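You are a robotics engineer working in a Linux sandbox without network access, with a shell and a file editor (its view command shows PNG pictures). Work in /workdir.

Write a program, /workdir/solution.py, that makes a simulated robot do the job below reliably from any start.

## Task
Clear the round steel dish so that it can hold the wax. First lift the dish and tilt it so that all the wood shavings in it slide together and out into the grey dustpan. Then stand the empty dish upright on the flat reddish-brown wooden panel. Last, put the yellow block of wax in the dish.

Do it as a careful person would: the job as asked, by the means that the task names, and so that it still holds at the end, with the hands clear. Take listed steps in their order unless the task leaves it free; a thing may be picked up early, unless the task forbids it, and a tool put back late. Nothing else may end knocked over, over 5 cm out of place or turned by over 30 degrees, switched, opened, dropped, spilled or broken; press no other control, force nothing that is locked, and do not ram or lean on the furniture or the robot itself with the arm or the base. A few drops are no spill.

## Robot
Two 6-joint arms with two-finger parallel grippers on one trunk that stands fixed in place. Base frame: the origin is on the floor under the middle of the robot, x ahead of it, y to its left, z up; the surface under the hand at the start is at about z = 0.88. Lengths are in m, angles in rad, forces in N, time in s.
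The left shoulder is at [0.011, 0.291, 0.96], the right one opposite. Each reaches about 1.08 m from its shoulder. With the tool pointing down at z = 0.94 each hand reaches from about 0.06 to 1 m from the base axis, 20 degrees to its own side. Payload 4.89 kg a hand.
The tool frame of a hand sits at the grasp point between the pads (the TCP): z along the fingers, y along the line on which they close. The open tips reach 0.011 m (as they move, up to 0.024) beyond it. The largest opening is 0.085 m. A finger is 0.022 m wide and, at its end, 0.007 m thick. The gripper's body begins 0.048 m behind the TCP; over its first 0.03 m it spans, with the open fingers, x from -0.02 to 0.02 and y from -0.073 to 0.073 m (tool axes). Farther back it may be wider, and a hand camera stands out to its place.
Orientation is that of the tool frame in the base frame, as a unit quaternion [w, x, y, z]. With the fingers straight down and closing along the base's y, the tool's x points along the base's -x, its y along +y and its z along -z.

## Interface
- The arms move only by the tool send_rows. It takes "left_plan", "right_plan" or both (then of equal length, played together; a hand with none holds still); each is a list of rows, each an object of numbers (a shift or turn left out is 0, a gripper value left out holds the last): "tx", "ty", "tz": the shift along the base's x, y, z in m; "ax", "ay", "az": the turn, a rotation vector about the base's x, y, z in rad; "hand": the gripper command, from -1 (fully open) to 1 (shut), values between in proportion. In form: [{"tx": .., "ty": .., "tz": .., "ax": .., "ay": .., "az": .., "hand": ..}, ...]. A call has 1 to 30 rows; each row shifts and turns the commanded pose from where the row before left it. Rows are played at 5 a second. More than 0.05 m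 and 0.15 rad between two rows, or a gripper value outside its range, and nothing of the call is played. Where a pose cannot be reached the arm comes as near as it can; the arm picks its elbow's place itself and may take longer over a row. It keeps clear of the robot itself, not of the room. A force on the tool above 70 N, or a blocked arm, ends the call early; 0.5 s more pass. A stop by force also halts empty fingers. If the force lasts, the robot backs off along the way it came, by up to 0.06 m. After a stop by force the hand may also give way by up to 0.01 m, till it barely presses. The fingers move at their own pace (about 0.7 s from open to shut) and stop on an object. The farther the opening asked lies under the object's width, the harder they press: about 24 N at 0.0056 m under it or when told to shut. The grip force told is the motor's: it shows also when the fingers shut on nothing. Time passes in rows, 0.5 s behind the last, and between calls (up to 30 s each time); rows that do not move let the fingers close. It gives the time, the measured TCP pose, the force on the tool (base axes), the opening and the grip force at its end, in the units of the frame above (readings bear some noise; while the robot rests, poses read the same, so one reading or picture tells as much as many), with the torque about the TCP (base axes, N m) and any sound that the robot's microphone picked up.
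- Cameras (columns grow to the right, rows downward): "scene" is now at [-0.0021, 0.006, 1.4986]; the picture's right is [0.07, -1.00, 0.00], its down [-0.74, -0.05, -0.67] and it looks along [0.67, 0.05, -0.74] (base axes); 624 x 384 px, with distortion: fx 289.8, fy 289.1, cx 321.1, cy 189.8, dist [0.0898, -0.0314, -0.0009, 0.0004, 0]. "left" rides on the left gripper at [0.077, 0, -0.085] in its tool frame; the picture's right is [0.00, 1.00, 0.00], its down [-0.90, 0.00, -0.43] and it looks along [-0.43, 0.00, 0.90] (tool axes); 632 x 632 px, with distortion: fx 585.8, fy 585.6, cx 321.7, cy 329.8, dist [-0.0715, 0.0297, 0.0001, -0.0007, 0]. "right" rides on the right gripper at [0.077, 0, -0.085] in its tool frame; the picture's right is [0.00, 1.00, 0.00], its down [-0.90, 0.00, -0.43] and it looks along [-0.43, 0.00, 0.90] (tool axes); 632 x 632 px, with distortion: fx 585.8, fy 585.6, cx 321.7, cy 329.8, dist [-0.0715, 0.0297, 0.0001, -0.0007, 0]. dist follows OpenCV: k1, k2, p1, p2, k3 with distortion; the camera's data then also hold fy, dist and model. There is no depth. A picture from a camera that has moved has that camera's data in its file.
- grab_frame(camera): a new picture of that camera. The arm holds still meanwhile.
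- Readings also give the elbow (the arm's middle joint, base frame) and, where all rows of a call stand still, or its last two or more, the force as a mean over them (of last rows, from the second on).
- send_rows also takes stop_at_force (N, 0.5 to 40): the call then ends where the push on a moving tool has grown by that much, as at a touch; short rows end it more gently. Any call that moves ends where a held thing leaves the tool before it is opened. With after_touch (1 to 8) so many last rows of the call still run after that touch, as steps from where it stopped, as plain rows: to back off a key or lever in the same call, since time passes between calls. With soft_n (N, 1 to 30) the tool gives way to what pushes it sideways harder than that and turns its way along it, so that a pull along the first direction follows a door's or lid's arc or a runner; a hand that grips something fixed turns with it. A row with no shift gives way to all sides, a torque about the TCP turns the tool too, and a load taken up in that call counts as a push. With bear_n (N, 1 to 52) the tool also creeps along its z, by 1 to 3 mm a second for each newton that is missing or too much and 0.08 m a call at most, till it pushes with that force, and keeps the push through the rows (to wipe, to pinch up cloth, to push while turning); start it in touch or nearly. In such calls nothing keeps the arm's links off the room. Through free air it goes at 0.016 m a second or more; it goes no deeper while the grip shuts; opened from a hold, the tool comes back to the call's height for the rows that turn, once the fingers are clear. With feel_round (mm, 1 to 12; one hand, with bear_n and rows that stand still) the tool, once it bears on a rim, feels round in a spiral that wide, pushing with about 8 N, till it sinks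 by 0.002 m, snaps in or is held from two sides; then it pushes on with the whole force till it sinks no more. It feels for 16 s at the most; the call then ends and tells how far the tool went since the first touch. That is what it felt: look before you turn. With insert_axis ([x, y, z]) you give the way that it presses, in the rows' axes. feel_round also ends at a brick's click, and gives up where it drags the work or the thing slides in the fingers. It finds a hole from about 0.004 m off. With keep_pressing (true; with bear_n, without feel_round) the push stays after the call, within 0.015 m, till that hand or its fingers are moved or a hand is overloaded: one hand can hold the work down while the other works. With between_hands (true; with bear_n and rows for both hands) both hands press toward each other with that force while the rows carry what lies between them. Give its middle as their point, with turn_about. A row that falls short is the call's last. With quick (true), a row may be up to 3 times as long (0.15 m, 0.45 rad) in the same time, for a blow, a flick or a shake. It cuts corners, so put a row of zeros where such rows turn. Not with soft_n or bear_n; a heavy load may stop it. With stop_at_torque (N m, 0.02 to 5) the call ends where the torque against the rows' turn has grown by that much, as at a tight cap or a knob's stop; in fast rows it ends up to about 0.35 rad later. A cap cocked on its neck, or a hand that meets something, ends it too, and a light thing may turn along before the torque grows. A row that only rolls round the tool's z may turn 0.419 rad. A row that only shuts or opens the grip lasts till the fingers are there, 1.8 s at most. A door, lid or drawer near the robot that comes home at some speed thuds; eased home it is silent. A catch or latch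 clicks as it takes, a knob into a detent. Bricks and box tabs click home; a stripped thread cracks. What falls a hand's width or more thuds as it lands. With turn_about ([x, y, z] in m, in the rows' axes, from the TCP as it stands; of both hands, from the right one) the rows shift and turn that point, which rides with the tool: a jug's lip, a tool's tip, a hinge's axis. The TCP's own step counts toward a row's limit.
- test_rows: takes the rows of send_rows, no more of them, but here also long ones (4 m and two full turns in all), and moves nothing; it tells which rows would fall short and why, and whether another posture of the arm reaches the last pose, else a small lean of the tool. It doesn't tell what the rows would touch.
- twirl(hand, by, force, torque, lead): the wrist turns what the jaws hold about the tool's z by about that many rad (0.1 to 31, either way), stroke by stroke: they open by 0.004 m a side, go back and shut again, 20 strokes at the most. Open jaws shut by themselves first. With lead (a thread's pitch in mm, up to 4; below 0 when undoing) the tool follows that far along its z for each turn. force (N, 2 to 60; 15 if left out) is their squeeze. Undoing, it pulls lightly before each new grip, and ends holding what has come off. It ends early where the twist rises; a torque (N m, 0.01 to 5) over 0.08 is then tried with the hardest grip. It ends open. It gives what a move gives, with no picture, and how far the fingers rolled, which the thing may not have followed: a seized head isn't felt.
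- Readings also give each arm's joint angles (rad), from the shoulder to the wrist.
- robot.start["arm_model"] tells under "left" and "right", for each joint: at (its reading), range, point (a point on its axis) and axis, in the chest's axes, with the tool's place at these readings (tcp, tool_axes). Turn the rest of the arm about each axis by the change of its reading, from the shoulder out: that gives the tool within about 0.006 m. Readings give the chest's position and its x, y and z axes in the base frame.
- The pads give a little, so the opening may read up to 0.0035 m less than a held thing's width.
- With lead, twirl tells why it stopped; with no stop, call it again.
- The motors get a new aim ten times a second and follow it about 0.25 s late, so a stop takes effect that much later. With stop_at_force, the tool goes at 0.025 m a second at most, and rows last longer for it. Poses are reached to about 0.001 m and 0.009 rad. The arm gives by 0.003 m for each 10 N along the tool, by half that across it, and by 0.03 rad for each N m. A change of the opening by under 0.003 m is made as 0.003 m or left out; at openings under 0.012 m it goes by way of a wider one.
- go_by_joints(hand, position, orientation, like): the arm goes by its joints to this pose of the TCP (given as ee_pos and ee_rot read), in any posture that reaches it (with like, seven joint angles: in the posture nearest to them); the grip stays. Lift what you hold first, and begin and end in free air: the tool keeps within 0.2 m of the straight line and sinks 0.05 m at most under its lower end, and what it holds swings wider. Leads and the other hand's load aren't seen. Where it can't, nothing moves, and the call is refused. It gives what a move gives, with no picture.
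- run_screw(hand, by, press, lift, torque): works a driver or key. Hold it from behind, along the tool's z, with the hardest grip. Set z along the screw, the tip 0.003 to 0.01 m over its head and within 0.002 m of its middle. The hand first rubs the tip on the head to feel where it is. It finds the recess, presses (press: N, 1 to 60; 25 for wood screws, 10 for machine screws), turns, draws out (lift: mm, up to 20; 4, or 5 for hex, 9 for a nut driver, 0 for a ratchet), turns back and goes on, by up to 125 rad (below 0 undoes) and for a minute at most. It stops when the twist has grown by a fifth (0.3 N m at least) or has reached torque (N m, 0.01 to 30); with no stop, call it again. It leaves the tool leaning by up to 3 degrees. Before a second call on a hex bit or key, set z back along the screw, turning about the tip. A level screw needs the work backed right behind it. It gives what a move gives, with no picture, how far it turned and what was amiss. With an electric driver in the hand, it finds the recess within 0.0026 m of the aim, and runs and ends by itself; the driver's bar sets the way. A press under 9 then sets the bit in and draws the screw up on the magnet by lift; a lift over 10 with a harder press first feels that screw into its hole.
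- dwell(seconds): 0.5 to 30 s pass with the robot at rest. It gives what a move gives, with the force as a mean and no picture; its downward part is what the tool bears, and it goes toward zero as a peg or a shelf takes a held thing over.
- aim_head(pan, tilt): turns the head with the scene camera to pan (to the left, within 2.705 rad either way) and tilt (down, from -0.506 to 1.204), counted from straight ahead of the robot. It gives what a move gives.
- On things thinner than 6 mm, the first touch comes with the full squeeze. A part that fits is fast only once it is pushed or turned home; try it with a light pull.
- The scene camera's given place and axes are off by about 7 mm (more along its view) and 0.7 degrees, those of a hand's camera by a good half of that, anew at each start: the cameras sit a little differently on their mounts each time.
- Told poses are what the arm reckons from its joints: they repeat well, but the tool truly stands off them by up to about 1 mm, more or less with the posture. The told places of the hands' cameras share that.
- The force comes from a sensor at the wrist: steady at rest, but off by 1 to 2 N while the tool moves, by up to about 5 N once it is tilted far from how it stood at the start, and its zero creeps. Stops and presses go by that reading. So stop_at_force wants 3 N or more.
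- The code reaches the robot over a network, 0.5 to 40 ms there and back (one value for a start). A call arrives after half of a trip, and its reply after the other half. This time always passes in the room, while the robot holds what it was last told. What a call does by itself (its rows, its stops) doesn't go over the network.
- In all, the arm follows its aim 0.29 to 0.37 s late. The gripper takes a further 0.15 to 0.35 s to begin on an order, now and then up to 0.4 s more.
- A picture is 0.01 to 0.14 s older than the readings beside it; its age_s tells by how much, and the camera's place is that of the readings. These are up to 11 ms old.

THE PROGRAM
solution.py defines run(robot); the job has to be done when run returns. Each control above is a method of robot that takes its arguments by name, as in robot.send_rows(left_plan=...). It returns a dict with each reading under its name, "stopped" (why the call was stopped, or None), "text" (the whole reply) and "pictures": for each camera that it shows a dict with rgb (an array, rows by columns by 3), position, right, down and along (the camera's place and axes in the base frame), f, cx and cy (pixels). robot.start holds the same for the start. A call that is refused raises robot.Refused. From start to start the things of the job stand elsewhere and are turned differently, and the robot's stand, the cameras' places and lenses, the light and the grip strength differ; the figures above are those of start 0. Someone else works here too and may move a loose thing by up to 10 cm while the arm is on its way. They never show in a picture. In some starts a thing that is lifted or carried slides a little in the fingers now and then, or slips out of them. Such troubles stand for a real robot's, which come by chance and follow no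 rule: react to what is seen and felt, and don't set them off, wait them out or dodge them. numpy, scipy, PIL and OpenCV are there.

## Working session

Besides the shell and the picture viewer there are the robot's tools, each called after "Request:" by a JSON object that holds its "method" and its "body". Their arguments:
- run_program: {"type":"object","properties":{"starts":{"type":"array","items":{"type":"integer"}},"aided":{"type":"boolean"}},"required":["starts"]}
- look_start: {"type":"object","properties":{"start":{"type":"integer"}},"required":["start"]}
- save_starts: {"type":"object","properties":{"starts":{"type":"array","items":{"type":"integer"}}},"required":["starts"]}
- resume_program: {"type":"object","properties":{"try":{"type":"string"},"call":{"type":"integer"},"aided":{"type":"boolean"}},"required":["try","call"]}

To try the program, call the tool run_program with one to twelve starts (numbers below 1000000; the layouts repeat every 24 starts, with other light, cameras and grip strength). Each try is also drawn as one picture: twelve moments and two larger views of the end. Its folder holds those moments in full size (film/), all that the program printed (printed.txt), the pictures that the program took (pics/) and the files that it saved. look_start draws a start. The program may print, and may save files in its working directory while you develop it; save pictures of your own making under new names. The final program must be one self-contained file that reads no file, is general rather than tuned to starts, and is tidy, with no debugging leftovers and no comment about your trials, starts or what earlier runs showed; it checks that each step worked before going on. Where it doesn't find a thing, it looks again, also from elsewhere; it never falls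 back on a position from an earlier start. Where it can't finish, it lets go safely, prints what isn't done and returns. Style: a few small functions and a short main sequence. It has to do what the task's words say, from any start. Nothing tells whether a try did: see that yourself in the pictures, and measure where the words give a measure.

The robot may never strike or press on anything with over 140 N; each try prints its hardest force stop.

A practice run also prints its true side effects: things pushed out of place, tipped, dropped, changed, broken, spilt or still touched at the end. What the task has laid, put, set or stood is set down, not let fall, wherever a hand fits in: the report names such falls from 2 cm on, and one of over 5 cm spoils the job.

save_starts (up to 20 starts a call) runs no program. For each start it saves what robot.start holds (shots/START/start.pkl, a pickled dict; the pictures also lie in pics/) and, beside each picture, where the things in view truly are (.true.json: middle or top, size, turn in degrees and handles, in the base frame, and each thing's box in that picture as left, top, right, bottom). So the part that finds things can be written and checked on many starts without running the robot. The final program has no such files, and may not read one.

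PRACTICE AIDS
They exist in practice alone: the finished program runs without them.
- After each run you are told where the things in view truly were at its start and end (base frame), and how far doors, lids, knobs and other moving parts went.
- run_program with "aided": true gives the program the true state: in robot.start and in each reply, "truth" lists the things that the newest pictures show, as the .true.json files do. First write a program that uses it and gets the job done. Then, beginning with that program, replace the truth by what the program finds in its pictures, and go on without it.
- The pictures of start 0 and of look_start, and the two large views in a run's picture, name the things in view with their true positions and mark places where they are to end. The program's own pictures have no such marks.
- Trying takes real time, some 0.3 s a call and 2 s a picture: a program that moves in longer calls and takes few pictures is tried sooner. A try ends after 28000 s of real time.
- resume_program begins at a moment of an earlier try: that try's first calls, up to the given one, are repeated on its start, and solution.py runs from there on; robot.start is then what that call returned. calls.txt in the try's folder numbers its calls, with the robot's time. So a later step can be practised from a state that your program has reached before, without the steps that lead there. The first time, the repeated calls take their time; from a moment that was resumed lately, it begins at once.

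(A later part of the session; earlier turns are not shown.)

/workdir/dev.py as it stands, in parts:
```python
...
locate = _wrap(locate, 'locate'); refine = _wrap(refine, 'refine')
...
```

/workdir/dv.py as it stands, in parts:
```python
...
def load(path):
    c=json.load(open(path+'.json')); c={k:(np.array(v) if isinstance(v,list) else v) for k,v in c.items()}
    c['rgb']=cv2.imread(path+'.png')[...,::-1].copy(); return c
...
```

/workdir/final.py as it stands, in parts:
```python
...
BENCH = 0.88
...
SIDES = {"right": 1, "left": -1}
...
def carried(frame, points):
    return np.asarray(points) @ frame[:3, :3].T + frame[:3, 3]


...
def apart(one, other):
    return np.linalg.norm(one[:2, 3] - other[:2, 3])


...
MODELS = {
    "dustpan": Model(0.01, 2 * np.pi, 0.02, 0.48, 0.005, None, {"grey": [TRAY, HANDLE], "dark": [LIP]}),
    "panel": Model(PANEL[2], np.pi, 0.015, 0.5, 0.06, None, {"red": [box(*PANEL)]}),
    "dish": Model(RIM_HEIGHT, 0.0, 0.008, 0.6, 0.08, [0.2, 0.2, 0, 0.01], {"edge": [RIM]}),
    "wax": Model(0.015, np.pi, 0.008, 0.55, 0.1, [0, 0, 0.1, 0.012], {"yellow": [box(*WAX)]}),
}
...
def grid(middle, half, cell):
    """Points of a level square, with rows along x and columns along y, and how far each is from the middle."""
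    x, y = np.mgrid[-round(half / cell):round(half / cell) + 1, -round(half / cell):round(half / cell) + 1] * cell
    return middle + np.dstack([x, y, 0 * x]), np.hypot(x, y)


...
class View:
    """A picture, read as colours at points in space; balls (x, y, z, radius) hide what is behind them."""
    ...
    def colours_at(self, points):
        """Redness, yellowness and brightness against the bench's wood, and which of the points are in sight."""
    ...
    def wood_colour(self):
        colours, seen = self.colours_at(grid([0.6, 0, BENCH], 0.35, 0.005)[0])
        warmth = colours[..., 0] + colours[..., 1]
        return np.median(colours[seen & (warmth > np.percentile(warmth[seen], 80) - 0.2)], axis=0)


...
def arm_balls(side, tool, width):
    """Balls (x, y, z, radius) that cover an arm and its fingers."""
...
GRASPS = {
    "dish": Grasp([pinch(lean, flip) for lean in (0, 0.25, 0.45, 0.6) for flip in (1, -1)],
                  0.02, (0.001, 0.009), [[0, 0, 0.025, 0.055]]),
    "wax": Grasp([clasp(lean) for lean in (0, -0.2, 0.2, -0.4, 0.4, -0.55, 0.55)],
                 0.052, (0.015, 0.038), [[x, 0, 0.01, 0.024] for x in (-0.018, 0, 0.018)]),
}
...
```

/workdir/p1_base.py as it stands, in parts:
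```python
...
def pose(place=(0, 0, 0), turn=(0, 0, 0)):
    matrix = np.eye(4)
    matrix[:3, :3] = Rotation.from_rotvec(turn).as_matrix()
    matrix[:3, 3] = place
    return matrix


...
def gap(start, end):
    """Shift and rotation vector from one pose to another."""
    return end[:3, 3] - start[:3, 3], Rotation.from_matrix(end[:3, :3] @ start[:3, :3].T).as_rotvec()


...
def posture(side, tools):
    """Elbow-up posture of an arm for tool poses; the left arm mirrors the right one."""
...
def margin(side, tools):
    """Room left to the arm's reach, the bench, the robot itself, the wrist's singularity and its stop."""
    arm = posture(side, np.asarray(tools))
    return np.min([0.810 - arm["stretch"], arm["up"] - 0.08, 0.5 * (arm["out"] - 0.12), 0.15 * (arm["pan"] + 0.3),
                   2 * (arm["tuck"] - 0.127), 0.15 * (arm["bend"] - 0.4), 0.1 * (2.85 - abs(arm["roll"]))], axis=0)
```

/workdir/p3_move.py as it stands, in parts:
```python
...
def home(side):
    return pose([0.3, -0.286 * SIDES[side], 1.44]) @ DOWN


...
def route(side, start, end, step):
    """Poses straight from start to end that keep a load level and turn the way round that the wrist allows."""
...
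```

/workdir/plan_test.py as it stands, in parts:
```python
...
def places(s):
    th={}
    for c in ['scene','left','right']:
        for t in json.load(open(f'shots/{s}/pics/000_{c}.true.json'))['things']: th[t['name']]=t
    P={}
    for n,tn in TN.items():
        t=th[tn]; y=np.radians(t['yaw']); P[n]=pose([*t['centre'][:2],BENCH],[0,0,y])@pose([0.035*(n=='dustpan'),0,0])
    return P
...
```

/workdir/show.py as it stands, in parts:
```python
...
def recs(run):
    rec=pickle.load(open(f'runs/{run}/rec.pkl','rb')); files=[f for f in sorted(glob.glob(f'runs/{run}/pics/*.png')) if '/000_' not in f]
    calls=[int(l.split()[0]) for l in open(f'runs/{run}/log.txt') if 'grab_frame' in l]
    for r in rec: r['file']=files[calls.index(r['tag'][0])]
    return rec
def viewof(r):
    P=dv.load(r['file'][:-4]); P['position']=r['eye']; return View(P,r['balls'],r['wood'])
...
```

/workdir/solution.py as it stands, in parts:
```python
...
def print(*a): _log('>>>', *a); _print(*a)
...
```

View /workdir/runs/012_start54/film.png

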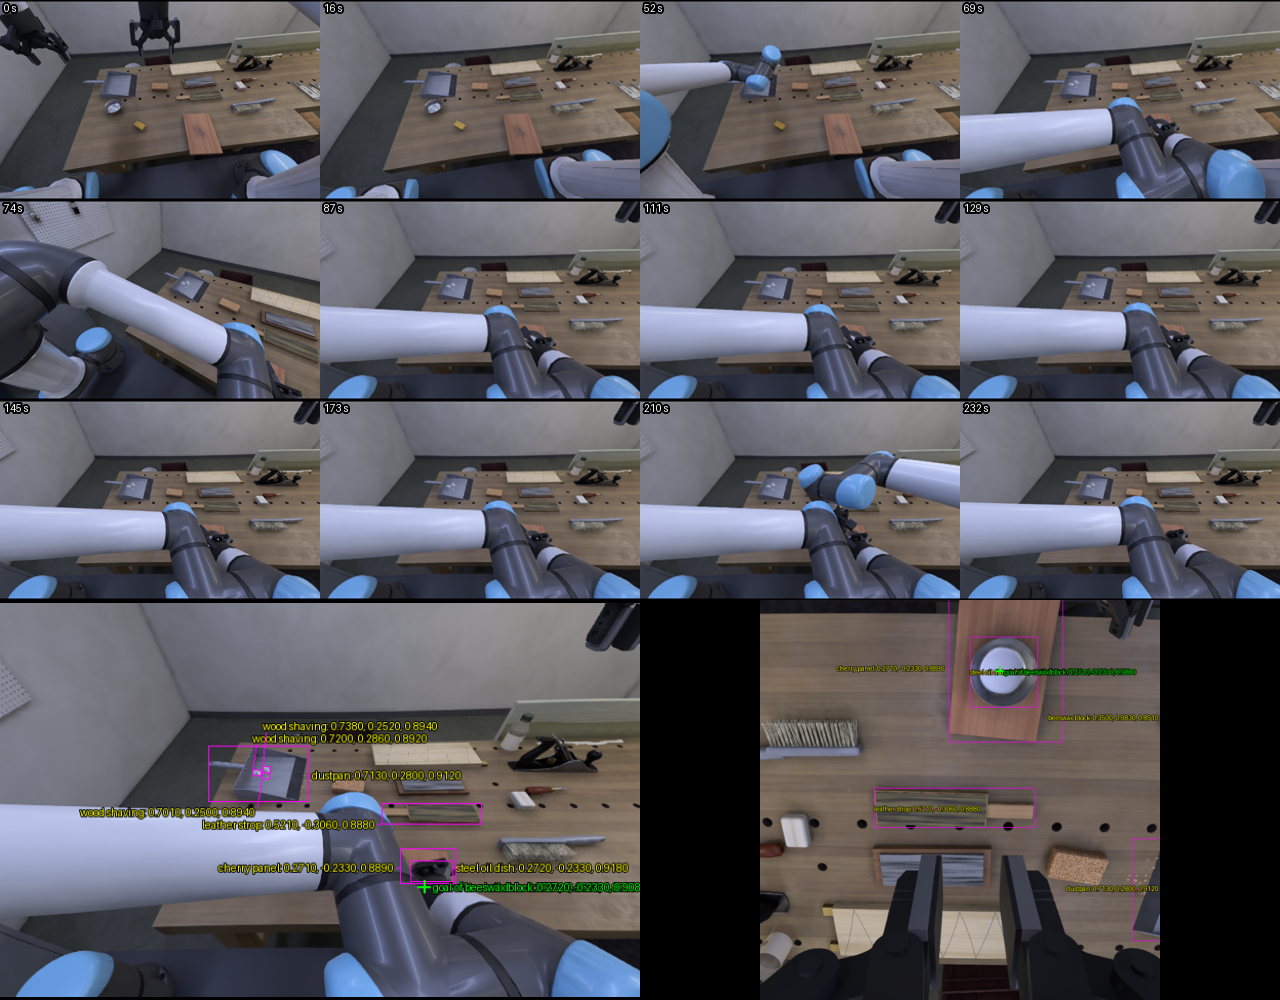

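```bash
cd /workdir && cat p1_base.py p2_see.py p3_move.py > solution.py && cat >> solution.py <<'EOF'

def run(robot):
    s = robot.start
    w, x, y, z = s["left_ee_rot"]
    P = pose(s["left_ee_pos"], Rotation.from_quat([x, y, z, w]).as_rotvec())
    print(np.round(posture('left', P)['joints'],3), margin('left', P))
    for rows in ([{'tz': 0.15}], [{'tx': 0.05}], [{'ty': 0.05}], [{'tx': -0.02}]):
        r = robot.test_rows(left_plan=rows)
        print(rows, r['text'][:200])
    way = route('left', P, home('left'), 0.039)
    rows = [dict(zip(("tx", "ty", "tz", "ax", "ay", "az"), np.concatenate(gap(a, b)).tolist())) for a, b in zip([P, *way], way)]
    print(robot.test_rows(left_plan=rows)['text'])
    try:
        r = robot.go_by_joints(hand='left', position=[0.3, 0.286, 1.44], orientation=[0, 0, 1, 0], like=[0, -0.24, 0, 0.9, 0.66, 1.57, 0])
        print(r['text'][:400])
    except robot.Refused as e: print('refused', e)
EOF
```

```text
(no output)
```

Request:
{"method": "resume_program", "body": {"try": "012_start54", "call": 28}}

```text
start 54: the program ran to its end; ended at 72 s after 6 calls; force stops 0; side effects: none; picture: runs/013_start54/film.png
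truly, at the start (base frame, m): steel oil dish middle [0.491, 0.234, 0.9], turned -125.0 degrees; dustpan middle [0.713, 0.28, 0.912], turned -93.0 degrees; wood shaving middle [0.477, 0.225, 0.896], turned -125.0 degrees; wood shaving middle [0.496, 0.247, 0.893], turned -123.0 degrees; wood shaving middle [0.513, 0.218, 0.895], turned -125.0 degrees; cherry panel middle [0.271, -0.233, 0.889], turned -95.0 degrees; beeswax block middle [0.35, 0.083, 0.891], turned 52.0 degrees
truly, at the end (base frame, m): steel oil dish middle [0.272, -0.233, 0.918], turned 107.0 degrees; dustpan middle [0.713, 0.28, 0.912], turned -93.0 degrees; wood shaving middle [0.72, 0.286, 0.892], turned -91.0 degrees; wood shaving middle [0.701, 0.25, 0.894], turned -60.0 degrees; wood shaving middle [0.738, 0.252, 0.894], turned 66.0 degrees; cherry panel middle [0.271, -0.233, 0.889], turned -95.0 degrees; beeswax block middle [0.35, 0.083, 0.891], turned 52.0 degrees
[[-0.076  0.395  0.96 ]
 [-0.058  0.301  1.374]
 [ 0.071  0.324  1.374]
 [ 0.138 -0.041  1.248]
 [ 0.013 -0.064  1.248]
 [ 0.031 -0.162  1.255]] 0.050264226827837044
[{'tz': 0.15}] left hand would fall short: row 1 (row 1: the arm would meet the other arm; short by 0.15 m and 0.0 rad; another posture of the arm reaches the last pose)
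[{'tx': 0.05}] every row is in reach
[{'ty': 0.05}] every row is in reach
[{'tx': -0.02}] left hand would fall short: row 1 (row 1: the arm would meet the other arm; short by 0.02 m and 0.0 rad; no clear posture reaches the last pose from here; it does with the tool turned by [-0.192, 0.05
left hand would fall short: row 1, 2, 3, 4, 5, 6, 7 (row 1: the arm would meet the other arm; short by 0.021 m and 0.105 rad; another posture of the arm reaches the last pose)
t: 71.6
left_ee_pos: [0.2999, 0.2866, 1.44]
left_ee_rot: [0.001, -0.002, 1.0, -0.001]
left_force: [0.1, -0.3, 0.0]
left_ft_torque: [0.03, 0.0, 0.0]
left_width: 0.0189
left_grip_force: 0.1
left_joint angles: [-0.003, -0.241, 0.0, 0.902, 0.663, 1.569, 0.0]
left_elbow: [-0.042, 0.4132, 1.3729]
right_ee_pos: [0.2997, -0.2858, 1.4402]
right_ee_rot: [0.0, -0.001, 1.0, 0.001]
right_force: [0.0, -0.4, -0.
```

```bash
cd /workdir && cat show.py; cat t12.py; cat t9.py; python show.py 012_start54:39,40
```

```text
import sys,glob,pickle,cv2,numpy as np,dv
exec(''.join(open(f).read() for f in ('p1_base.py','p2_see.py')))
def recs(run):
    rec=pickle.load(open(f'runs/{run}/rec.pkl','rb')); files=[f for f in sorted(glob.glob(f'runs/{run}/pics/*.png')) if '/000_' not in f]
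    calls=[int(l.split()[0]) for l in open(f'runs/{run}/log.txt') if 'grab_frame' in l]
    for r in rec: r['file']=files[calls.index(r['tag'][0])]
    return rec
def viewof(r):
    P=dv.load(r['file'][:-4]); P['position']=r['eye']; return View(P,r['balls'],r['wood'])
def draw(r,mask=True):
    v=viewof(r); P=v.picture; im=np.uint8(255*(P['rgb'][...,::-1]/255.)**0.8).copy()
    if mask:
        ov=im.copy()
        for b in r['balls']:
            d=(b[:3]-P['position'])@P['along']
            if r['tag'][1]!='scene' and d>0.02 and np.linalg.norm(b[:3]-P['position'])<3*d: cv2.circle(ov,tuple(np.int32(dv.proj(P,b[:3]))),int(P['f']*b[3]/d),(255,0,255),-1)
        im=cv2.addWeighted(im,0.85,ov,0.15,0)
    p=r['found']
    for parts in MODELS[r['name']].cues.values():
        for part in parts: cv2.polylines(im,[cv2.convexHull(np.int32(np.clip(dv.proj(P,carried(p,part)),-3000,3000)))],True,(0,255,0),1)
    n=400; im=cv2.resize(im,None,fx=n/im.shape[1],fy=n/im.shape[1],interpolation=cv2.INTER_AREA); c=np.zeros((n,n,3),np.uint8); c[:im.shape[0]]=im
    cv2.putText(c,f"{r['file'].split('/')[1][4:]} {r['tag'][0]} {r['name']} {r['score']:.3f}",(3,14),0,0.5,(0,255,255),1); return c
def sheet(ims,k=4):
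    while len(ims)%k: ims.append(np.zeros_like(ims[0]))
    cv2.imwrite('v.png',np.vstack([np.hstack(ims[i:i+k]) for i in range(0,len(ims),k)]))
if __name__=='__main__':
    ims=[]
    for a in sys.argv[1:]:
        run,calls=a.split(':'); R=recs(run)
        for c in calls.split(','): ims.append(draw([r for r in R if r['tag'][0]==int(c)][-1]))
    sheet(ims)
import pickle,sys,time,json
from plan_test import *
from multiprocessing import Pool
def balls(st):
    b=[]
    for side in SIDES:
        w,x,y,z=st[side+'_ee_rot']; b+=arm_balls(side,pose(st[side+'_ee_pos'],Rotation.from_quat([x,y,z,w]).as_rotvec()),np.array(st[side+'_elbow']),st[side+'_width'])
    return b
def job(s):
    st=pickle.load(open(f'shots/{s}/start.pkl','rb')); P=places(s); B=balls(st); name=sys.argv[1]; M=MODELS[name]; line=f'{s:2d}'; t0=time.time()
    for cam in ('scene','right','left'):
        pic=st['pictures'][cam]; w=View(pic,B).wood_colour(); g=pose([0.62,0,BENCH])
        line+=f' | {cam[0]}'
        for hide in (0,1):
            v=View(pic,B+[[*carried(P[name],[0,0,0.02]),0.075 if name in GRASPS else 0.2]]*hide,w)
            if name=='dish':
                for steps in ([0,0,0,0],M.upsets):
                    sc,f=descend(M,v,g,0.65,steps,0); line+=f" {sc:.2f}" + ('' if hide else f"({1000*apart(f,P[name]):3.0f},t{np.degrees(np.arccos(min(1,f[2,2]))):2.0f})")
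            else:
                sc,f=locate(name,v,g,0.65); line+=f" {sc:.2f}" + ('' if hide else f"({1000*apart(f,P[name]):3.0f},z{1000*(f[2,3]-BENCH):2.0f})")
    return line+f' {time.time()-t0:.0f}s'
with Pool(2) as p:
    for l in p.imap(job,range(24)): print(l,flush=True)
import glob,sys,show,numpy as np,time
from show import *
from multiprocessing import Pool
def err(r,p):
    t=r['truth']; y=np.radians(t['yaw']); xy=np.array(t['centre'][:2])+(0.035*np.array([np.cos(y),np.sin(y)]) if r['name']=='dustpan' else 0)
    per=MODELS[r['name']].turns or 1e-9
    c=carried(p,[0,0,{'dish':.02,'wax':.011}.get(r['name'],0)])
    return '%3.0f %3.0f %3.0f y%2.0f t%2.0f'%(*(1000*(c[:2]-xy)),1000*(c[2]-t['centre'][2]), np.degrees((np.arctan2(p[1,0],p[0,0])-y+per/2)%per-per/2),np.degrees(np.arccos(min(1,p[2,2])))-t['tilt'])
def job(run):
    out=[]; M=MODELS[sys.argv[1]]
    for r in recs(run[5:]):
        if r['kind']!='litter' and r['name']==sys.argv[1] and r['tag'][1]!='scene' and (not r['args'] or r['args'][0]<0.2) and r['tag'][0]<int(sys.argv[2]):
            v=viewof(r); line=f"{run[9:]} {r['tag'][0]:2d} d{np.linalg.norm(v.eye-r['guess'][:3,3]):.2f} g {err(r,r['guess'])}"
            t0=time.time()
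            for g in (r['guess'], raised(r['guess'],0.02), r['guess']@pose([0,0,.05],[0.2,0.2,0])@pose([0,0,-.04]))[:3 if r['name']=='dish' else 2]:
                a=descend(M,v,g,0.04,[0,0,0.1*bool(M.turns),0],0.5); b=descend(M,v,g,0.04,M.upsets,0.5) if M.upsets else a
                line+=f" | {a[0]:.2f} " + (err(r,a[1]) if g is r['guess'] else '') + f" >{b[0]:.2f} {err(r,b[1])}"
            out.append(line+f' {time.time()-t0:.0f}s')
    return out
with Pool(2) as P:
    for o in P.map(job,sorted(glob.glob('runs/008_*'))): print('\n'.join(o))
```

View /workdir/v.png

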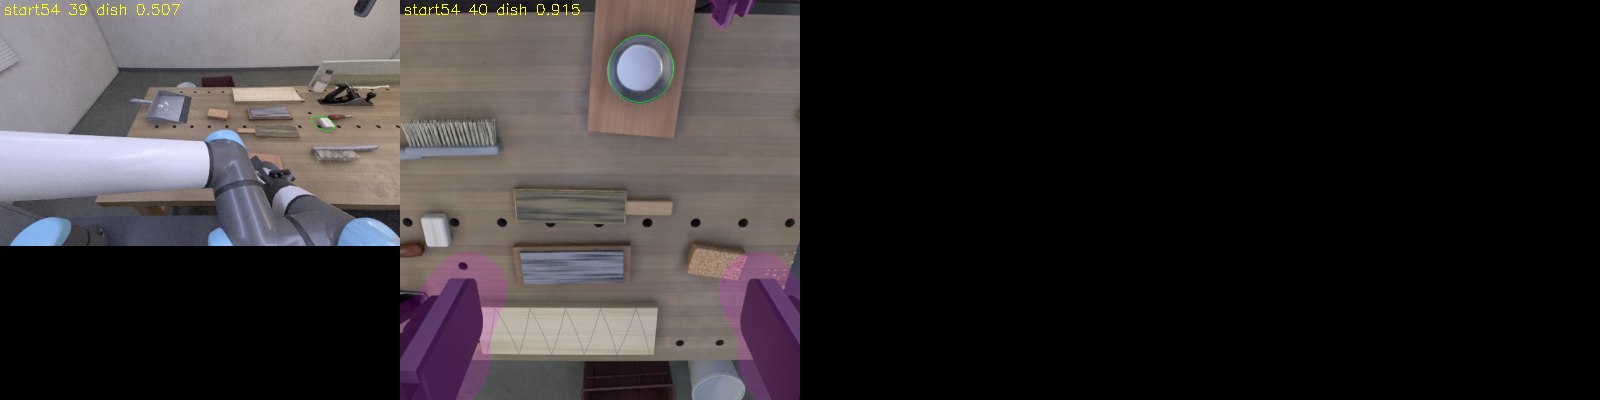

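```bash
cd /workdir && cat > t17.py <<'EOF'
import pickle,sys,time,json
from plan_test import *
from multiprocessing import Pool
def balls(st):
    b=[]
    for side in SIDES:
        w,x,y,z=st[side+'_ee_rot']; b+=arm_balls(side,pose(st[side+'_ee_pos'],Rotation.from_quat([x,y,z,w]).as_rotvec()),st[side+'_width'])
    return b
def job(s):
    st=pickle.load(open(f'shots/{s}/start.pkl','rb')); P=places(s); B=balls(st); name=sys.argv[1]; M=MODELS[name]; line=f'{s:2d}'; t0=time.time()
    for cam in ('scene','right','left'):
        pic=st['pictures'][cam]; w=View(pic,B).wood_colour(); g=pose([0.62,0,BENCH])
        line+=f' | {cam[0]}'
        for hide in (0,1):
            v=View(pic,B+[[*carried(P[name],[0,0,0.02]),0.075 if name in GRASPS else 0.2]]*hide,w)
            sc,f=locate(name,v,g,0.65)
            c,seen=v.colours_at(grid(carried(f,[0,0,M.height]),0.04,0.004)[0])
            line+=f" {sc:.2f}" + ('' if hide else f"({1000*apart(f,P[name]):3.0f})")+ (' [%+.2f %+.2f %+.2f]'%tuple(np.median(c[seen],axis=0)) if seen.any() and sc>0.4 and cam=='scene' else '')
    return line+f' {time.time()-t0:.0f}s'
with Pool(2) as p:
    for l in p.imap(job,range(24)): print(l,flush=True)
EOF
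python t17.py panel
python - <<'EOF'
import sys; sys.path.insert(0,'/workdir')
import os; os.chdir('/workdir')
from show import *
for r in recs('012_start54'):
    if r['name']=='panel' and r['score']>0.45 and r['tag'][0]<45:
        c,seen=viewof(r).colours_at(grid(carried(r['found'],[0,0,.018]),0.04,0.004)[0]); print(r['tag'],r['found'][:2,3].round(2),round(float(r['score']),2),np.median(c[seen],axis=0).round(2))
EOF
```

```text
 0 | s 0.65( 27) [+0.12 +0.02 +0.18] 0.42 [+0.12 +0.21 -0.78] | r 0.21(244) 0.23 | l 0.61(  9) 0.25 2s
 1 | s 0.76(  3) [+0.12 +0.02 +0.15] 0.25 | r 0.21(176) 0.21 | l 0.55(  9) 0.21 2s
 2 | s 0.73( 10) [+0.13 +0.02 +0.14] 0.34 | r 0.37( 49) 0.23 | l 0.53(  3) 0.20 2s
 3 | s 0.76(  9) [+0.13 +0.02 +0.19] 0.27 | r 0.22(655) 0.20 | l 0.62(  9) 0.24 2s
 4 | s 0.81( 18) [+0.12 +0.02 +0.15] 0.27 | r 0.26(648) 0.26 | l 0.81( 12) 0.24 2s
 5 | s 0.91( 18) [+0.12 +0.02 +0.16] 0.26 | r 0.21(189) 0.21 | l 0.84(  1) 0.25 2s
 6 | s 0.91(  5) [+0.13 +0.01 +0.02] 0.53 [+0.37 -0.29 -1.51] | r 0.22(419) 0.22 | l 0.23(509) 0.23 2s
 7 | s 0.90(  8) [+0.12 +0.02 +0.15] 0.25 | r 0.39( 12) 0.27 | l 0.79(  7) 0.21 2s
 8 | s 0.83( 25) [+0.12 +0.02 +0.15] 0.25 | r 0.21(382) 0.21 | l 0.45(  5) 0.24 2s
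 9 | s 0.70( 11) [+0.10 +0.01 +0.12] 0.23 | r 0.22(162) 0.24 | l 0.49( 10) 0.23 2s
10 | s 0.77( 22) [+0.11 +0.01 +0.14] 0.23 | r 0.27( 13) 0.22 | l 0.89(  5) 0.21 2s
11 | s 0.73( 10) [+0.14 +0.03 +0.16] 0.32 | r 0.22(  6) 0.25 | l 0.56( 13) 0.20 2s
12 | s 0.79(  9) [+0.13 +0.03 +0.17] 0.27 | r 0.24(594) 0.24 | l 0.61( 12) 0.22 2s
13 | s 0.91( 12) [+0.13 +0.01 +0.14] 0.32 | r 0.52(  4) 0.24 | l 0.21( 47) 0.21 2s
14 | s 0.82( 22) [+0.11 +0.02 +0.15] 0.22 | r 0.21(317) 0.21 | l 0.41(  8) 0.21 2s
15 | s 0.82(  3) [+0.13 +0.02 +0.15] 0.30 | r 0.22(166) 0.23 | l 0.81(  3) 0.24 2s
16 | s 0.94( 17) [+0.11 +0.01 +0.10] 0.25 | r 0.78(  7) 0.26 | l 0.68(  1) 0.21 2s
17 | s 0.81( 19) [+0.11 +0.03 +0.16] 0.23 | r 0.21(340) 0.21 | l 0.67( 13) 0.26 2s
18 | s 0.75( 15) [+0.12 +0.02 +0.19] 0.30 | r 0.23(723) 0.23 | l 0.40(  5) 0.23 2s
19 | s 0.88( 11) [+0.12 +0.01 +0.13] 0.26 | r 0.65( 17) 0.26 | l 0.92(  3) 0.20 2s
20 | s 0.81(  4) [+0.13 +0.03 +0.18] 0.26 | r 0.23(716) 0.23 | l 0.89( 19) 0.20 2s
21 | s 0.93(  9) [+0.11 +0.02 +0.14] 0.28 | r 0.24(660) 0.24 | l 0.85(  9) 0.25 2s
22 | s 0.85( 12) [+0.11 +0.02 +0.16] 0.25 | r 0.25(173) 0.26 | l 0.71(  7) 0.24 2s
23 | s 0.88(  7) [+0.12 +0.02 +0.16] 0.27 | r 0.24(234) 0.25 | l 0.68( 18) 0.24 2s
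(3, 'scene') [ 0.28 -0.24] 0.8 [ 0.13 -0.    0.04]
(4, 'right') [ 0.27 -0.23] 0.81 [0.13 0.01 0.04]
(5, 'left') [1.01 0.08] 0.6 [ 0.48 -0.23 -1.89]
(39, 'scene') [ 1.   -0.08] 0.71 [ 0.38 -0.3  -1.52]
(40, 'right') [ 1.01 -0.23] 0.62 [ 0.47 -0.29 -1.89]
```

```bash
cd /workdir && for s in 26 34 48 50 53 55 56; do echo == $s; awk '/Looking again/{f=1} f' runs/012_start$s/log.txt | grep "locate" | grep -v "wax" | awk '{print $2,$3,$4,$(NF-8),$0}' | sed -E 's/^([a-z]+ \([0-9]+, .[a-z]+.\)).*score ([0-9.]+).*err (\[[^]]*\]).*/\1 \2 \3/' | tr '\n' ';' | cut -c1-900; echo; done
```

```text
== 26
dustpan (40, 'scene') 0.72 [-13.   6.];dustpan (41, 'right') 0.50 [ 7. -4.];dustpan (42, 'left') 0.37 [-3.  3.];panel (40, 'scene') 0.76 [-16.   5.];panel (41, 'right') 0.42 [ 1. -1.];panel (42, 'left') 0.27 [27. 38.];dish (40, 'scene') 0.79 [15.  4.];dish (40, 'scene') 0.82 [-13.   4.];dish (41, 'right') 0.49 [-667.  -82.];dish (42, 'left') 0.44 [-352.  121.];dustpan (55, 'scene') 0.73 [-13.   6.];dustpan (56, 'right') 0.49 [ 7. -4.];dustpan (57, 'left') 0.49 [-3.  6.];panel (55, 'scene') 0.76 [-16.   5.];panel (56, 'right') 0.42 [ 1. -1.];panel (57, 'left') 0.45 [-2.  5.];dish (55, 'scene') 0.79 [15.  4.];dish (55, 'scene') 0.82 [-13.   4.];dish (56, 'right') 0.48 [-667.  -82.];dish (57, 'left') 0.74 [20. -5.];dish (57, 'left') 0.78 [-1.  4.];dustpan (71, 'scene') 0.73 [-13.   6.];dustpan (72, 'right') 0.50 [ 7. -4.];dustpan (73, 'left') 0.50 [-3.  6.];panel (71, 'scene') 0.68 [-16.   

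== 34
dustpan (40, 'scene') 0.80 [ -5. -14.];dustpan (41, 'right') 0.85 [-2.  3.];dustpan (42, 'left') 0.40 [-2.  3.];panel (40, 'scene') 0.65 [ -7. -15.];panel (41, 'right') 0.42 [-1.  2.];panel (42, 'left') 0.30 [-97.  20.];dish (40, 'scene') 0.77 [ 26. -16.];dish (40, 'scene') 0.82 [ -2. -17.];dish (41, 'right') 0.44 [16. 12.];dish (41, 'right') 0.44 [-2.  1.];dish (42, 'left') 0.42 [-358.  123.];

== 48
dustpan (42, 'scene') 0.86 [-3.  3.];dustpan (43, 'right') 0.88 [-0. -4.];dustpan (44, 'left') 0.38 [-0. -2.];panel (42, 'scene') 0.68 [-13.   4.];panel (43, 'right') 0.26 [-154. -817.];panel (44, 'left') 0.22 [-180.   45.];dish (42, 'scene') 0.82 [16.  9.];dish (42, 'scene') 0.85 [-12.   2.];dish (43, 'right') 0.45 [-664. -321.];dish (44, 'left') 0.46 [-345. -127.];

== 50
dustpan (40, 'scene') 0.75 [9. 6.];dustpan (41, 'right') 0.39 [ 2. -2.];dustpan (42, 'left') 0.24 [ 39. 111.];panel (40, 'scene') 0.65 [11.  7.];panel (41, 'right') 0.24 [-175. -245.];panel (42, 'left') 0.37 [-6. 46.];dish (40, 'scene') 0.70 [50.  7.];dish (40, 'scene') 0.74 [20.  6.];dish (41, 'right') 0.25 [-352.   38.];dish (42, 'left') 0.46 [-358.   91.];dustpan (57, 'scene') 0.74 [9. 6.];dustpan (58, 'right') 0.38 [ 2. -2.];dustpan (59, 'left') 0.47 [-1.  8.];panel (57, 'scene') 0.65 [11.  7.];panel (58, 'right') 0.24 [-175. -245.];panel (59, 'left') 0.23 [-276.   91.];dish (57, 'scene') 0.70 [50.  7.];dish (57, 'scene') 0.75 [20.  6.];dish (58, 'right') 0.25 [-353.   35.];dish (59, 'left') 0.46 [-359.   88.];

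== 53
dustpan (41, 'scene') 0.81 [-16.  -2.];dustpan (42, 'right') 0.79 [-1.  3.];dustpan (43, 'left') 0.60 [-3.  3.];panel (41, 'scene') 0.74 [-39.  -6.];panel (42, 'right') 0.25 [ -97. -226.];panel (43, 'left') 0.23 [-140.   14.];dish (41, 'scene') 0.85 [-17.   1.];dish (41, 'scene') 0.86 [-41.  -7.];dish (42, 'right') 0.25 [-205. -663.];dish (43, 'left') 0.45 [-335.  -96.];

== 55
dustpan (41, 'scene') 0.56 [10. -1.];dustpan (42, 'right') 0.59 [-2.  4.];dustpan (43, 'left') 0.21 [600. 139.];panel (41, 'scene') 0.61 [17.  0.];panel (42, 'right') 0.41 [-31. -34.];panel (43, 'left') 0.40 [-7.  4.];dish (41, 'scene') 0.71 [56. -1.];dish (41, 'scene') 0.76 [26. -3.];dish (42, 'right') 0.39 [-434. -163.];dish (43, 'left') 0.48 [-378.   65.];

== 56
dustpan (28, 'scene') 0.76 [ 23. -15.];dustpan (29, 'right') 0.86 [-4. -3.];dustpan (30, 'left') 0.29 [686. 375.];panel (28, 'scene') 0.73 [40. -8.];panel (29, 'right') 0.25 [ -99. -470.];panel (30, 'left') 0.93 [3. 9.];dish (28, 'scene') 0.79 [ 39. -18.];dish (29, 'right') 0.50 [-344.  -64.];dish (30, 'left') 0.49 [-282.  162.];
```

```bash
cd /workdir && awk '/GRIP wax/{f=1} f' runs/012_start26/log.txt | grep -v "locate" | cut -c1-150; echo; awk '/SCATTER/{f=1} f' runs/012_start48/log.txt | grep -v "locate" | cut -c1-150 | head -30
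```

```text
      GRIP wax left lean 23 room +0.054 cam -0.39 yaw 20 ('dish',)
 32 t=72.7 l n=1 [0.2997, 0.2862, 1.4402] w=0.0523 F=[0.6, -0.8, 0.1] hand=-0.22
 33 t=76.7 l n=17 [0.7827, 0.2627, 1.0209] w=0.0523 F=[0.2, 0.1, 0.5]
 34 grab_frame {'camera': 'left'}
      refine wax (34, 'left') [0.833 0.278 0.88 ] tilt 0 score 0.43 moved 4 err [-2.  0.] dyaw 0
 35 t=80.9 l n=17 [0.8115, 0.2697, 0.9407] w=0.0523 F=[-1.3, 0.0, 0.2]
        T wax [0.887, 0.253, 0.891] yaw 10.0 tilt 0
 36 grab_frame {'camera': 'left'}
      refine wax (36, 'left') [0.843 0.259 0.907] tilt 0 score -0.19 moved 21 err [-44.   6.] dyaw 24
>>> Looking again: the wax is not where it should be.
 37 t=82.4 l n=1 [0.8114, 0.2697, 0.9408] w=0.0653 F=[-1.0, 0.9, 0.2] hand=-0.54
 38 t=84.6 l n=7 [0.7662, 0.2533, 1.0509] w=0.0653 F=[-1.1, 0.7, 0.1]
 39 t=88.4 l n=16 [0.3005, 0.2847, 1.4392] w=0.0653 F=[-0.1, -0.6, -0.2]
 40 grab_frame {'camera': 'scene'}
 41 grab_frame {'camera': 'right'}
 42 grab_frame {'camera': 'left'}
 43 grab_frame {'camera': 'scene'}
 44 grab_frame {'camera': 'right'}
 45 grab_frame {'camera': 'left'}
      GRIP wax left lean 11 room +0.020 cam -0.20 yaw 10 ('dish',)
 46 t=98.7 l n=1 [0.3008, 0.2848, 1.4393] w=0.0523 F=[-0.2, -0.4, -0.2] hand=-0.22
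 47 t=102.9 l n=18 [0.8591, 0.2525, 1.0275] w=0.0523 F=[-0.4, -0.7, 0.3]
 48 grab_frame {'camera': 'left'}
      refine wax (48, 'left') [0.887 0.253 0.88 ] tilt 0 score 0.43 moved 4 err [0. 0.] dyaw -0
 49 t=107.4 l n=18 [0.8754, 0.2513, 0.9422] w=0.0523 F=[-0.1, -0.1, 0.6]
 50 grab_frame {'camera': 'left'}
      refine wax (50, 'left') [0.885 0.252 0.88 ] tilt 0 score 0.41 moved 2 err [-2. -1.] dyaw -0
 51 t=109.7 l n=8 [0.8803, 0.2504, 0.9091] w=0.0523 F=[-0.6, -0.7, 0.4]
 52 t=111.1 l n=1 [0.8803, 0.2505, 0.9092] w=0.0319 F=[-0.9, -0.4, 0.6] hand=1.00
 53 t=112.8 l n=8 [0.8802, 0.2505, 0.974] w=0.0 F=[-0.5, -0.6, 0.9] STOP stopped in row 7 (left hand): the held thing left the tool; the comman
        T wax [0.885, 0.248, 0.891] yaw 6.0 tilt 0
>>> Looking again: the wax slipped out of the fingers.
 54 t=117.4 l n=20 [0.3, 0.2864, 1.4388] w=0.0 F=[-0.1, -0.5, 0.0]
 55 grab_frame {'camera': 'scene'}
 56 grab_frame {'camera': 'right'}
 57 grab_frame {'camera': 'left'}
 58 grab_frame {'camera': 'scene'}
 59 grab_frame {'camera': 'right'}
 60 grab_frame {'camera': 'left'}
      GRIP wax left lean 11 room +0.020 cam -0.20 yaw 6 ('dish',)
 61 t=129.0 l n=1 [0.3002, 0.2861, 1.4393] w=0.0521 F=[-0.6, -0.7, 0.1] hand=-0.22
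 62 t=133.2 l n=18 [0.8458, 0.2468, 1.0275] w=0.0521 F=[-0.5, 0.1, 0.5]
 63 grab_frame {'camera': 'left'}
      refine wax (63, 'left') [0.885 0.249 0.88 ] tilt 0 score 0.44 moved 12 err [0. 1.] dyaw 1
 64 t=137.6 l n=18 [0.8722, 0.2473, 0.9427] w=0.0521 F=[-0.2, 0.1, 0.6]
 65 grab_frame {'camera': 'left'}
      refine wax (65, 'left') [0.883 0.248 0.88 ] tilt 0 score 0.42 moved 2 err [-2.  0.] dyaw -0
 66 t=140.0 l n=8 [0.8785, 0.2477, 0.9086] w=0.0521 F=[-1.3, 0.5, 0.8]
 67 t=141.4 l n=1 [0.8786, 0.2477, 0.9088] w=0.0319 F=[-1.4, 0.4, 0.9] hand=1.00
 68 t=143.6 l n=8 [0.8786, 0.2478, 0.9937] w=0.0319 F=[-0.9, 0.1, -0.7]
        T wax [0.885, 0.248, 0.976] yaw 6.0 tilt 0
 69 t=146.1 l n=9 [0.8634, 0.0406, 1.0072] w=0.0 F=[-0.7, -0.1, 0.0] STOP stopped in row 8 (left hand): the held thing left the tool; the comman
        T wax [0.874, 0.101, 0.909] yaw -4.0 tilt 0
>>> Looking again: the wax slipped out of the fingers.
 70 t=150.7 l n=20 [0.2988, 0.2863, 1.4387] w=0.0 F=[-0.1, -0.8, -0.1]
 71 grab_frame {'camera': 'scene'}
 72 grab_frame {'camera': 'right'}
 73 grab_frame {'camera': 'left'}
 74 grab_frame {'camera': 'scene'}
 75 grab_frame {'camera': 'right'}
 76 grab_frame {'camera': 'left'}
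      GRIP wax left lean 11 room +0.020 cam -0.20 yaw -4 ('dish',)
 77 t=163.2 l n=1 [0.2991, 0.2863, 1.439] w=0.0523 F=[-0.7, -1.0, -0.2] hand=-0.22
 78 t=168.3 l n=18 [0.832, 0.1066, 1.0454] w=0.0523 F=[-1.1, -0.9, 0.8]
 79 grab_frame {'camera': 'left'}
      refine wax (79, 'left') [0.873 0.102 0.898] tilt 0 score 0.43 moved 12 err [-1.  1.] dyaw 1
 80 t=172.8 l n=18 [0.8604, 0.1035, 0.9613] w=0.0523 F=[-0.6, -0.9, -0.4]
 81 grab_frame {'camera': 'left'}
      refine wax (81, 'left') [0.872 0.101 0.898] tilt 0 score 0.41 moved 1 err [-2. -0.] dyaw 1
 82 t=176.3 l n=9 [0.868, 0.1011, 0.9258] w=0.0523 F=[-0.3, -0.2, 0.5]
 83 t=178.3 l n=1 [0.8679, 0.1011, 0.9259] w=0.0319 F=[-0.4, -0.1, 0.6] hand=1.00
 84 t=180.5 l n=8 [0.868, 0.1011, 1.0104] w=0.0319 F=[0.2, -0.5, -1.3]
        T wax [0.875, 0.101, 0.993] yaw -3.0 tilt 0
 85 t=181.9 l n=4 [0.8619, 0.0086, 1.0091] w=0.0319 F=[-0.7, -0.4, -0.3]
        T wax [0.869, 0.007, 0.992] yaw -10.0 tilt 0
 86 grab_frame {'camera': 'left'}
      refine dish (86, 'left') [0.878 0.004 0.898] tilt 0 score 0.31 moved 13 err [-1.  0.]
 87 t=185.2 l n=3 [0.8732, 0.005, 0.9737] w=0.0319 F=[-0.9, -0.7, -0.8]
        T wax [0.88, 0.004, 0.957] yaw -10.0 tilt 0
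 88 t=190.2 l n=25 [0.8738, 0.0043, 0.933] w=0.0319 F=[-0.2, -0.6, 0.6] STOP stopped in row 23 (left hand): the force on the tool changed by as muc
        T wax [0.88, 0.003, 0.916] yaw -10.0 tilt 0
 89 t=191.4 l n=1 [0.8739, 0.0043, 0.933] w=0.0449 F=[0.0, -0.6, 0.2] hand=-0.06
 90 t=193.4 l n=7 [0.8508, 0.0083, 1.0504] w=0.0449 F=[0.3, -0.7, -0.1]
 91 grab_frame {'camera': 'left'}
      refine dish (91, 'left') [0.88  0.004 0.898] tilt 0 score 0.45 moved 2 err [0. 0.]
      refine wax (91, 'left') [0.885 0.003 0.905] tilt 0 score 0.28 moved 7 err [5. 0.] dyaw 0
 92 t=200.0 l n=19 [0.2986, 0.2857, 1.4398] w=0.0449 F=[0.0, -0.4, -0.9]
>>> Done: the shavings are poured out, and the dish stands on the panel with the wax in it.

      SCATTER [[0.067, -0.002], [-0.008, 0.044], [0.023, 0.002]]
      litter (20, 'left') 0.000 shavings(pan) [(-0.041, -0.04, 0.894), (0.046, -0.027, 0.891), (-0.005, -0.015, 0.892)]
      litter (20, 'left') 0.000 shavings(pan) [(-0.041, -0.04, 0.894), (0.046, -0.027, 0.891), (-0.005, -0.015, 0.892)]
      litter (20, 'left') 0.000 shavings(pan) [(-0.041, -0.04, 0.894), (0.046, -0.027, 0.891), (-0.005, -0.015, 0.892)]
 21 t=60.2 l n=20 [0.8115, 0.2399, 1.0147] w=0.0059 F=[-1.2, -0.5, -0.9]
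        T dish [0.859, 0.251, 0.993] yaw 34.0 tilt 3
 22 grab_frame {'camera': 'left'}
      refine panel (22, 'left') [0.871 0.246 0.88 ] tilt 0 score 0.16 moved 14 err [ 0. -1.] dyaw -1
 23 t=61.5 l n=3 [0.8239, 0.2345, 0.9796] w=0.0059 F=[-0.5, -0.3, -0.1]
        T dish [0.871, 0.246, 0.958] yaw 34.0 tilt 3
 24 t=66.2 l n=25 [0.8241, 0.235, 0.9418] w=0.0059 F=[-0.7, -0.5, 0.8] STOP stopped in row 21 (left hand): the force on the tool changed by as muc
        T dish [0.871, 0.247, 0.92] yaw 34.0 tilt 3
 25 t=67.5 l n=1 [0.8241, 0.235, 0.9418] w=0.0189 F=[-0.4, -0.4, 0.2] hand=0.56
        T dish [0.871, 0.247, 0.918] yaw 35.0 tilt 0
 26 t=69.5 l n=7 [0.7997, 0.1791, 1.0457] w=0.0189 F=[-0.3, -0.7, -0.7]
 27 grab_frame {'camera': 'left'}
      refine dish (27, 'left') [0.87  0.246 0.898] tilt 0 score 0.47 moved 1 err [-1. -1.]
      litter (27, 'left') 0.000 shavings(pan) [(-0.041, -0.04, 0.894), (0.046, -0.027, 0.891), (-0.005, -0.015, 0.892)]
 28 t=75.6 l n=17 [0.3, 0.2864, 1.4395] w=0.0189 F=[0.0, -1.1, -0.2]
 29 grab_frame {'camera': 'scene'}
 30 grab_frame {'camera': 'right'}
 31 grab_frame {'camera': 'left'}
      GRIP wax left lean 0 room +0.018 cam -0.00 yaw 76 ('dish',)
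 32 t=78.4 l n=1 [0.3003, 0.2864, 1.4397] w=0.0521 F=[0.4, -0.7, -0.2] hand=-0.22
 33 t=81.6 l n=13 [0.5382, 0.2179, 1.028] w=0.0521 F=[-0.5, -0.5, 0.2]
 34 grab_frame {'camera': 'left'}
      refine wax (34, 'left') [0.539 0.22  0.88 ] tilt 0 score 0.44 moved 2 err [1. 0.] dyaw -0
 35 t=86.1 l n=18 [0.5384, 0.2188, 0.942] w=0.0521 F=[0.2, -0.1, 0.1]
 36 grab_frame {'camera': 'left'}
      refine wax (36, 'left') [0.538 0.219 0.88 ] tilt 0 score 0.43 moved 1 err [ 0. -1.] dyaw -0
```

```bash
cd /workdir && awk '/^ 36 grab/{f=1} f' runs/012_start48/log.txt | grep -v "locate" | cut -c1-170 | head -12; for s in 50 53 55; do echo; grep -B4 "slipped" runs/012_start$s/log.txt | cut -c1-150; done
```

```text
 36 grab_frame {'camera': 'left'}
      refine wax (36, 'left') [0.538 0.219 0.88 ] tilt 0 score 0.43 moved 1 err [ 0. -1.] dyaw -0
 37 t=88.7 l n=9 [0.5377, 0.22, 0.9063] w=0.0521 F=[-0.1, -0.4, -0.1]
 38 t=90.5 l n=1 [0.5374, 0.2199, 0.9062] w=0.0319 F=[0.3, -0.9, 0.0] hand=1.00
 39 t=92.6 l n=8 [0.5373, 0.2196, 0.9889] w=0.0189 F=[0.6, -0.8, -1.0] STOP stopped in row 8 (left hand): the held thing left the tool; the comman
        T wax [0.528, 0.223, 0.891] yaw 75.0 tilt 0
>>> Looking again: the left hand was stopped: stopped in row 8 (left hand): the held thing left the tool; the commanded pose is now the measured one.
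 40 t=93.4 l n=1 [0.5373, 0.2198, 1.0091] w=0.0 F=[-0.7, -0.6, -0.5]
 41 t=96.7 l n=13 [0.2993, 0.2862, 1.439] w=0.0 F=[-0.6, -1.0, -0.7]
 42 grab_frame {'camera': 'scene'}
 43 grab_frame {'camera': 'right'}
 44 grab_frame {'camera': 'left'}

 51 t=109.9 l n=8 [0.8167, 0.3537, 0.91] w=0.0524 F=[0.5, 1.2, 0.5]
 52 t=111.3 l n=1 [0.8167, 0.3538, 0.9102] w=0.0321 F=[0.6, 1.4, 0.6] hand=1.00
 53 t=112.5 l n=8 [0.8164, 0.3536, 0.9525] w=0.0 F=[0.9, 1.3, -0.3] STOP stopped in row 5 (left hand): the held thing left the tool; the comman
        T wax [0.825, 0.357, 0.891] yaw 21.0 tilt 0
>>> Looking again: the wax slipped out of the fingers.

      refine wax (36, 'left') [ 0.696 -0.015  0.88 ] tilt 0 score 0.41 moved 2 err [-1. -1.] dyaw -1
 37 t=87.6 l n=9 [0.6962, -0.0149, 0.9065] w=0.052 F=[0.2, 0.5, 0.7]
 38 t=88.8 l n=1 [0.6963, -0.0149, 0.9065] w=0.032 F=[0.3, 0.3, 0.7] hand=1.00
 39 t=90.8 l n=8 [0.6961, -0.0148, 0.9841] w=0.0 F=[-0.2, 0.3, -0.4] STOP stopped in row 8 (left hand): the held thing left the tool; the comman
>>> Looking again: the wax slipped out of the fingers.

      refine wax (36, 'left') [0.668 0.098 0.88 ] tilt 0 score 0.40 moved 1 err [-1. -1.] dyaw 1
 37 t=88.2 l n=9 [0.6649, 0.0939, 0.9088] w=0.0524 F=[0.3, 0.0, 0.6]
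 38 t=89.6 l n=1 [0.6648, 0.094, 0.9087] w=0.032 F=[-0.2, 0.2, 0.5] hand=1.00
 39 t=91.9 l n=8 [0.6646, 0.0942, 0.994] w=0.0 F=[0.2, -0.2, -0.1] STOP stopped in row 8 (left hand): the held thing left the tool; the comman
>>> Looking again: the wax slipped out of the fingers.
```

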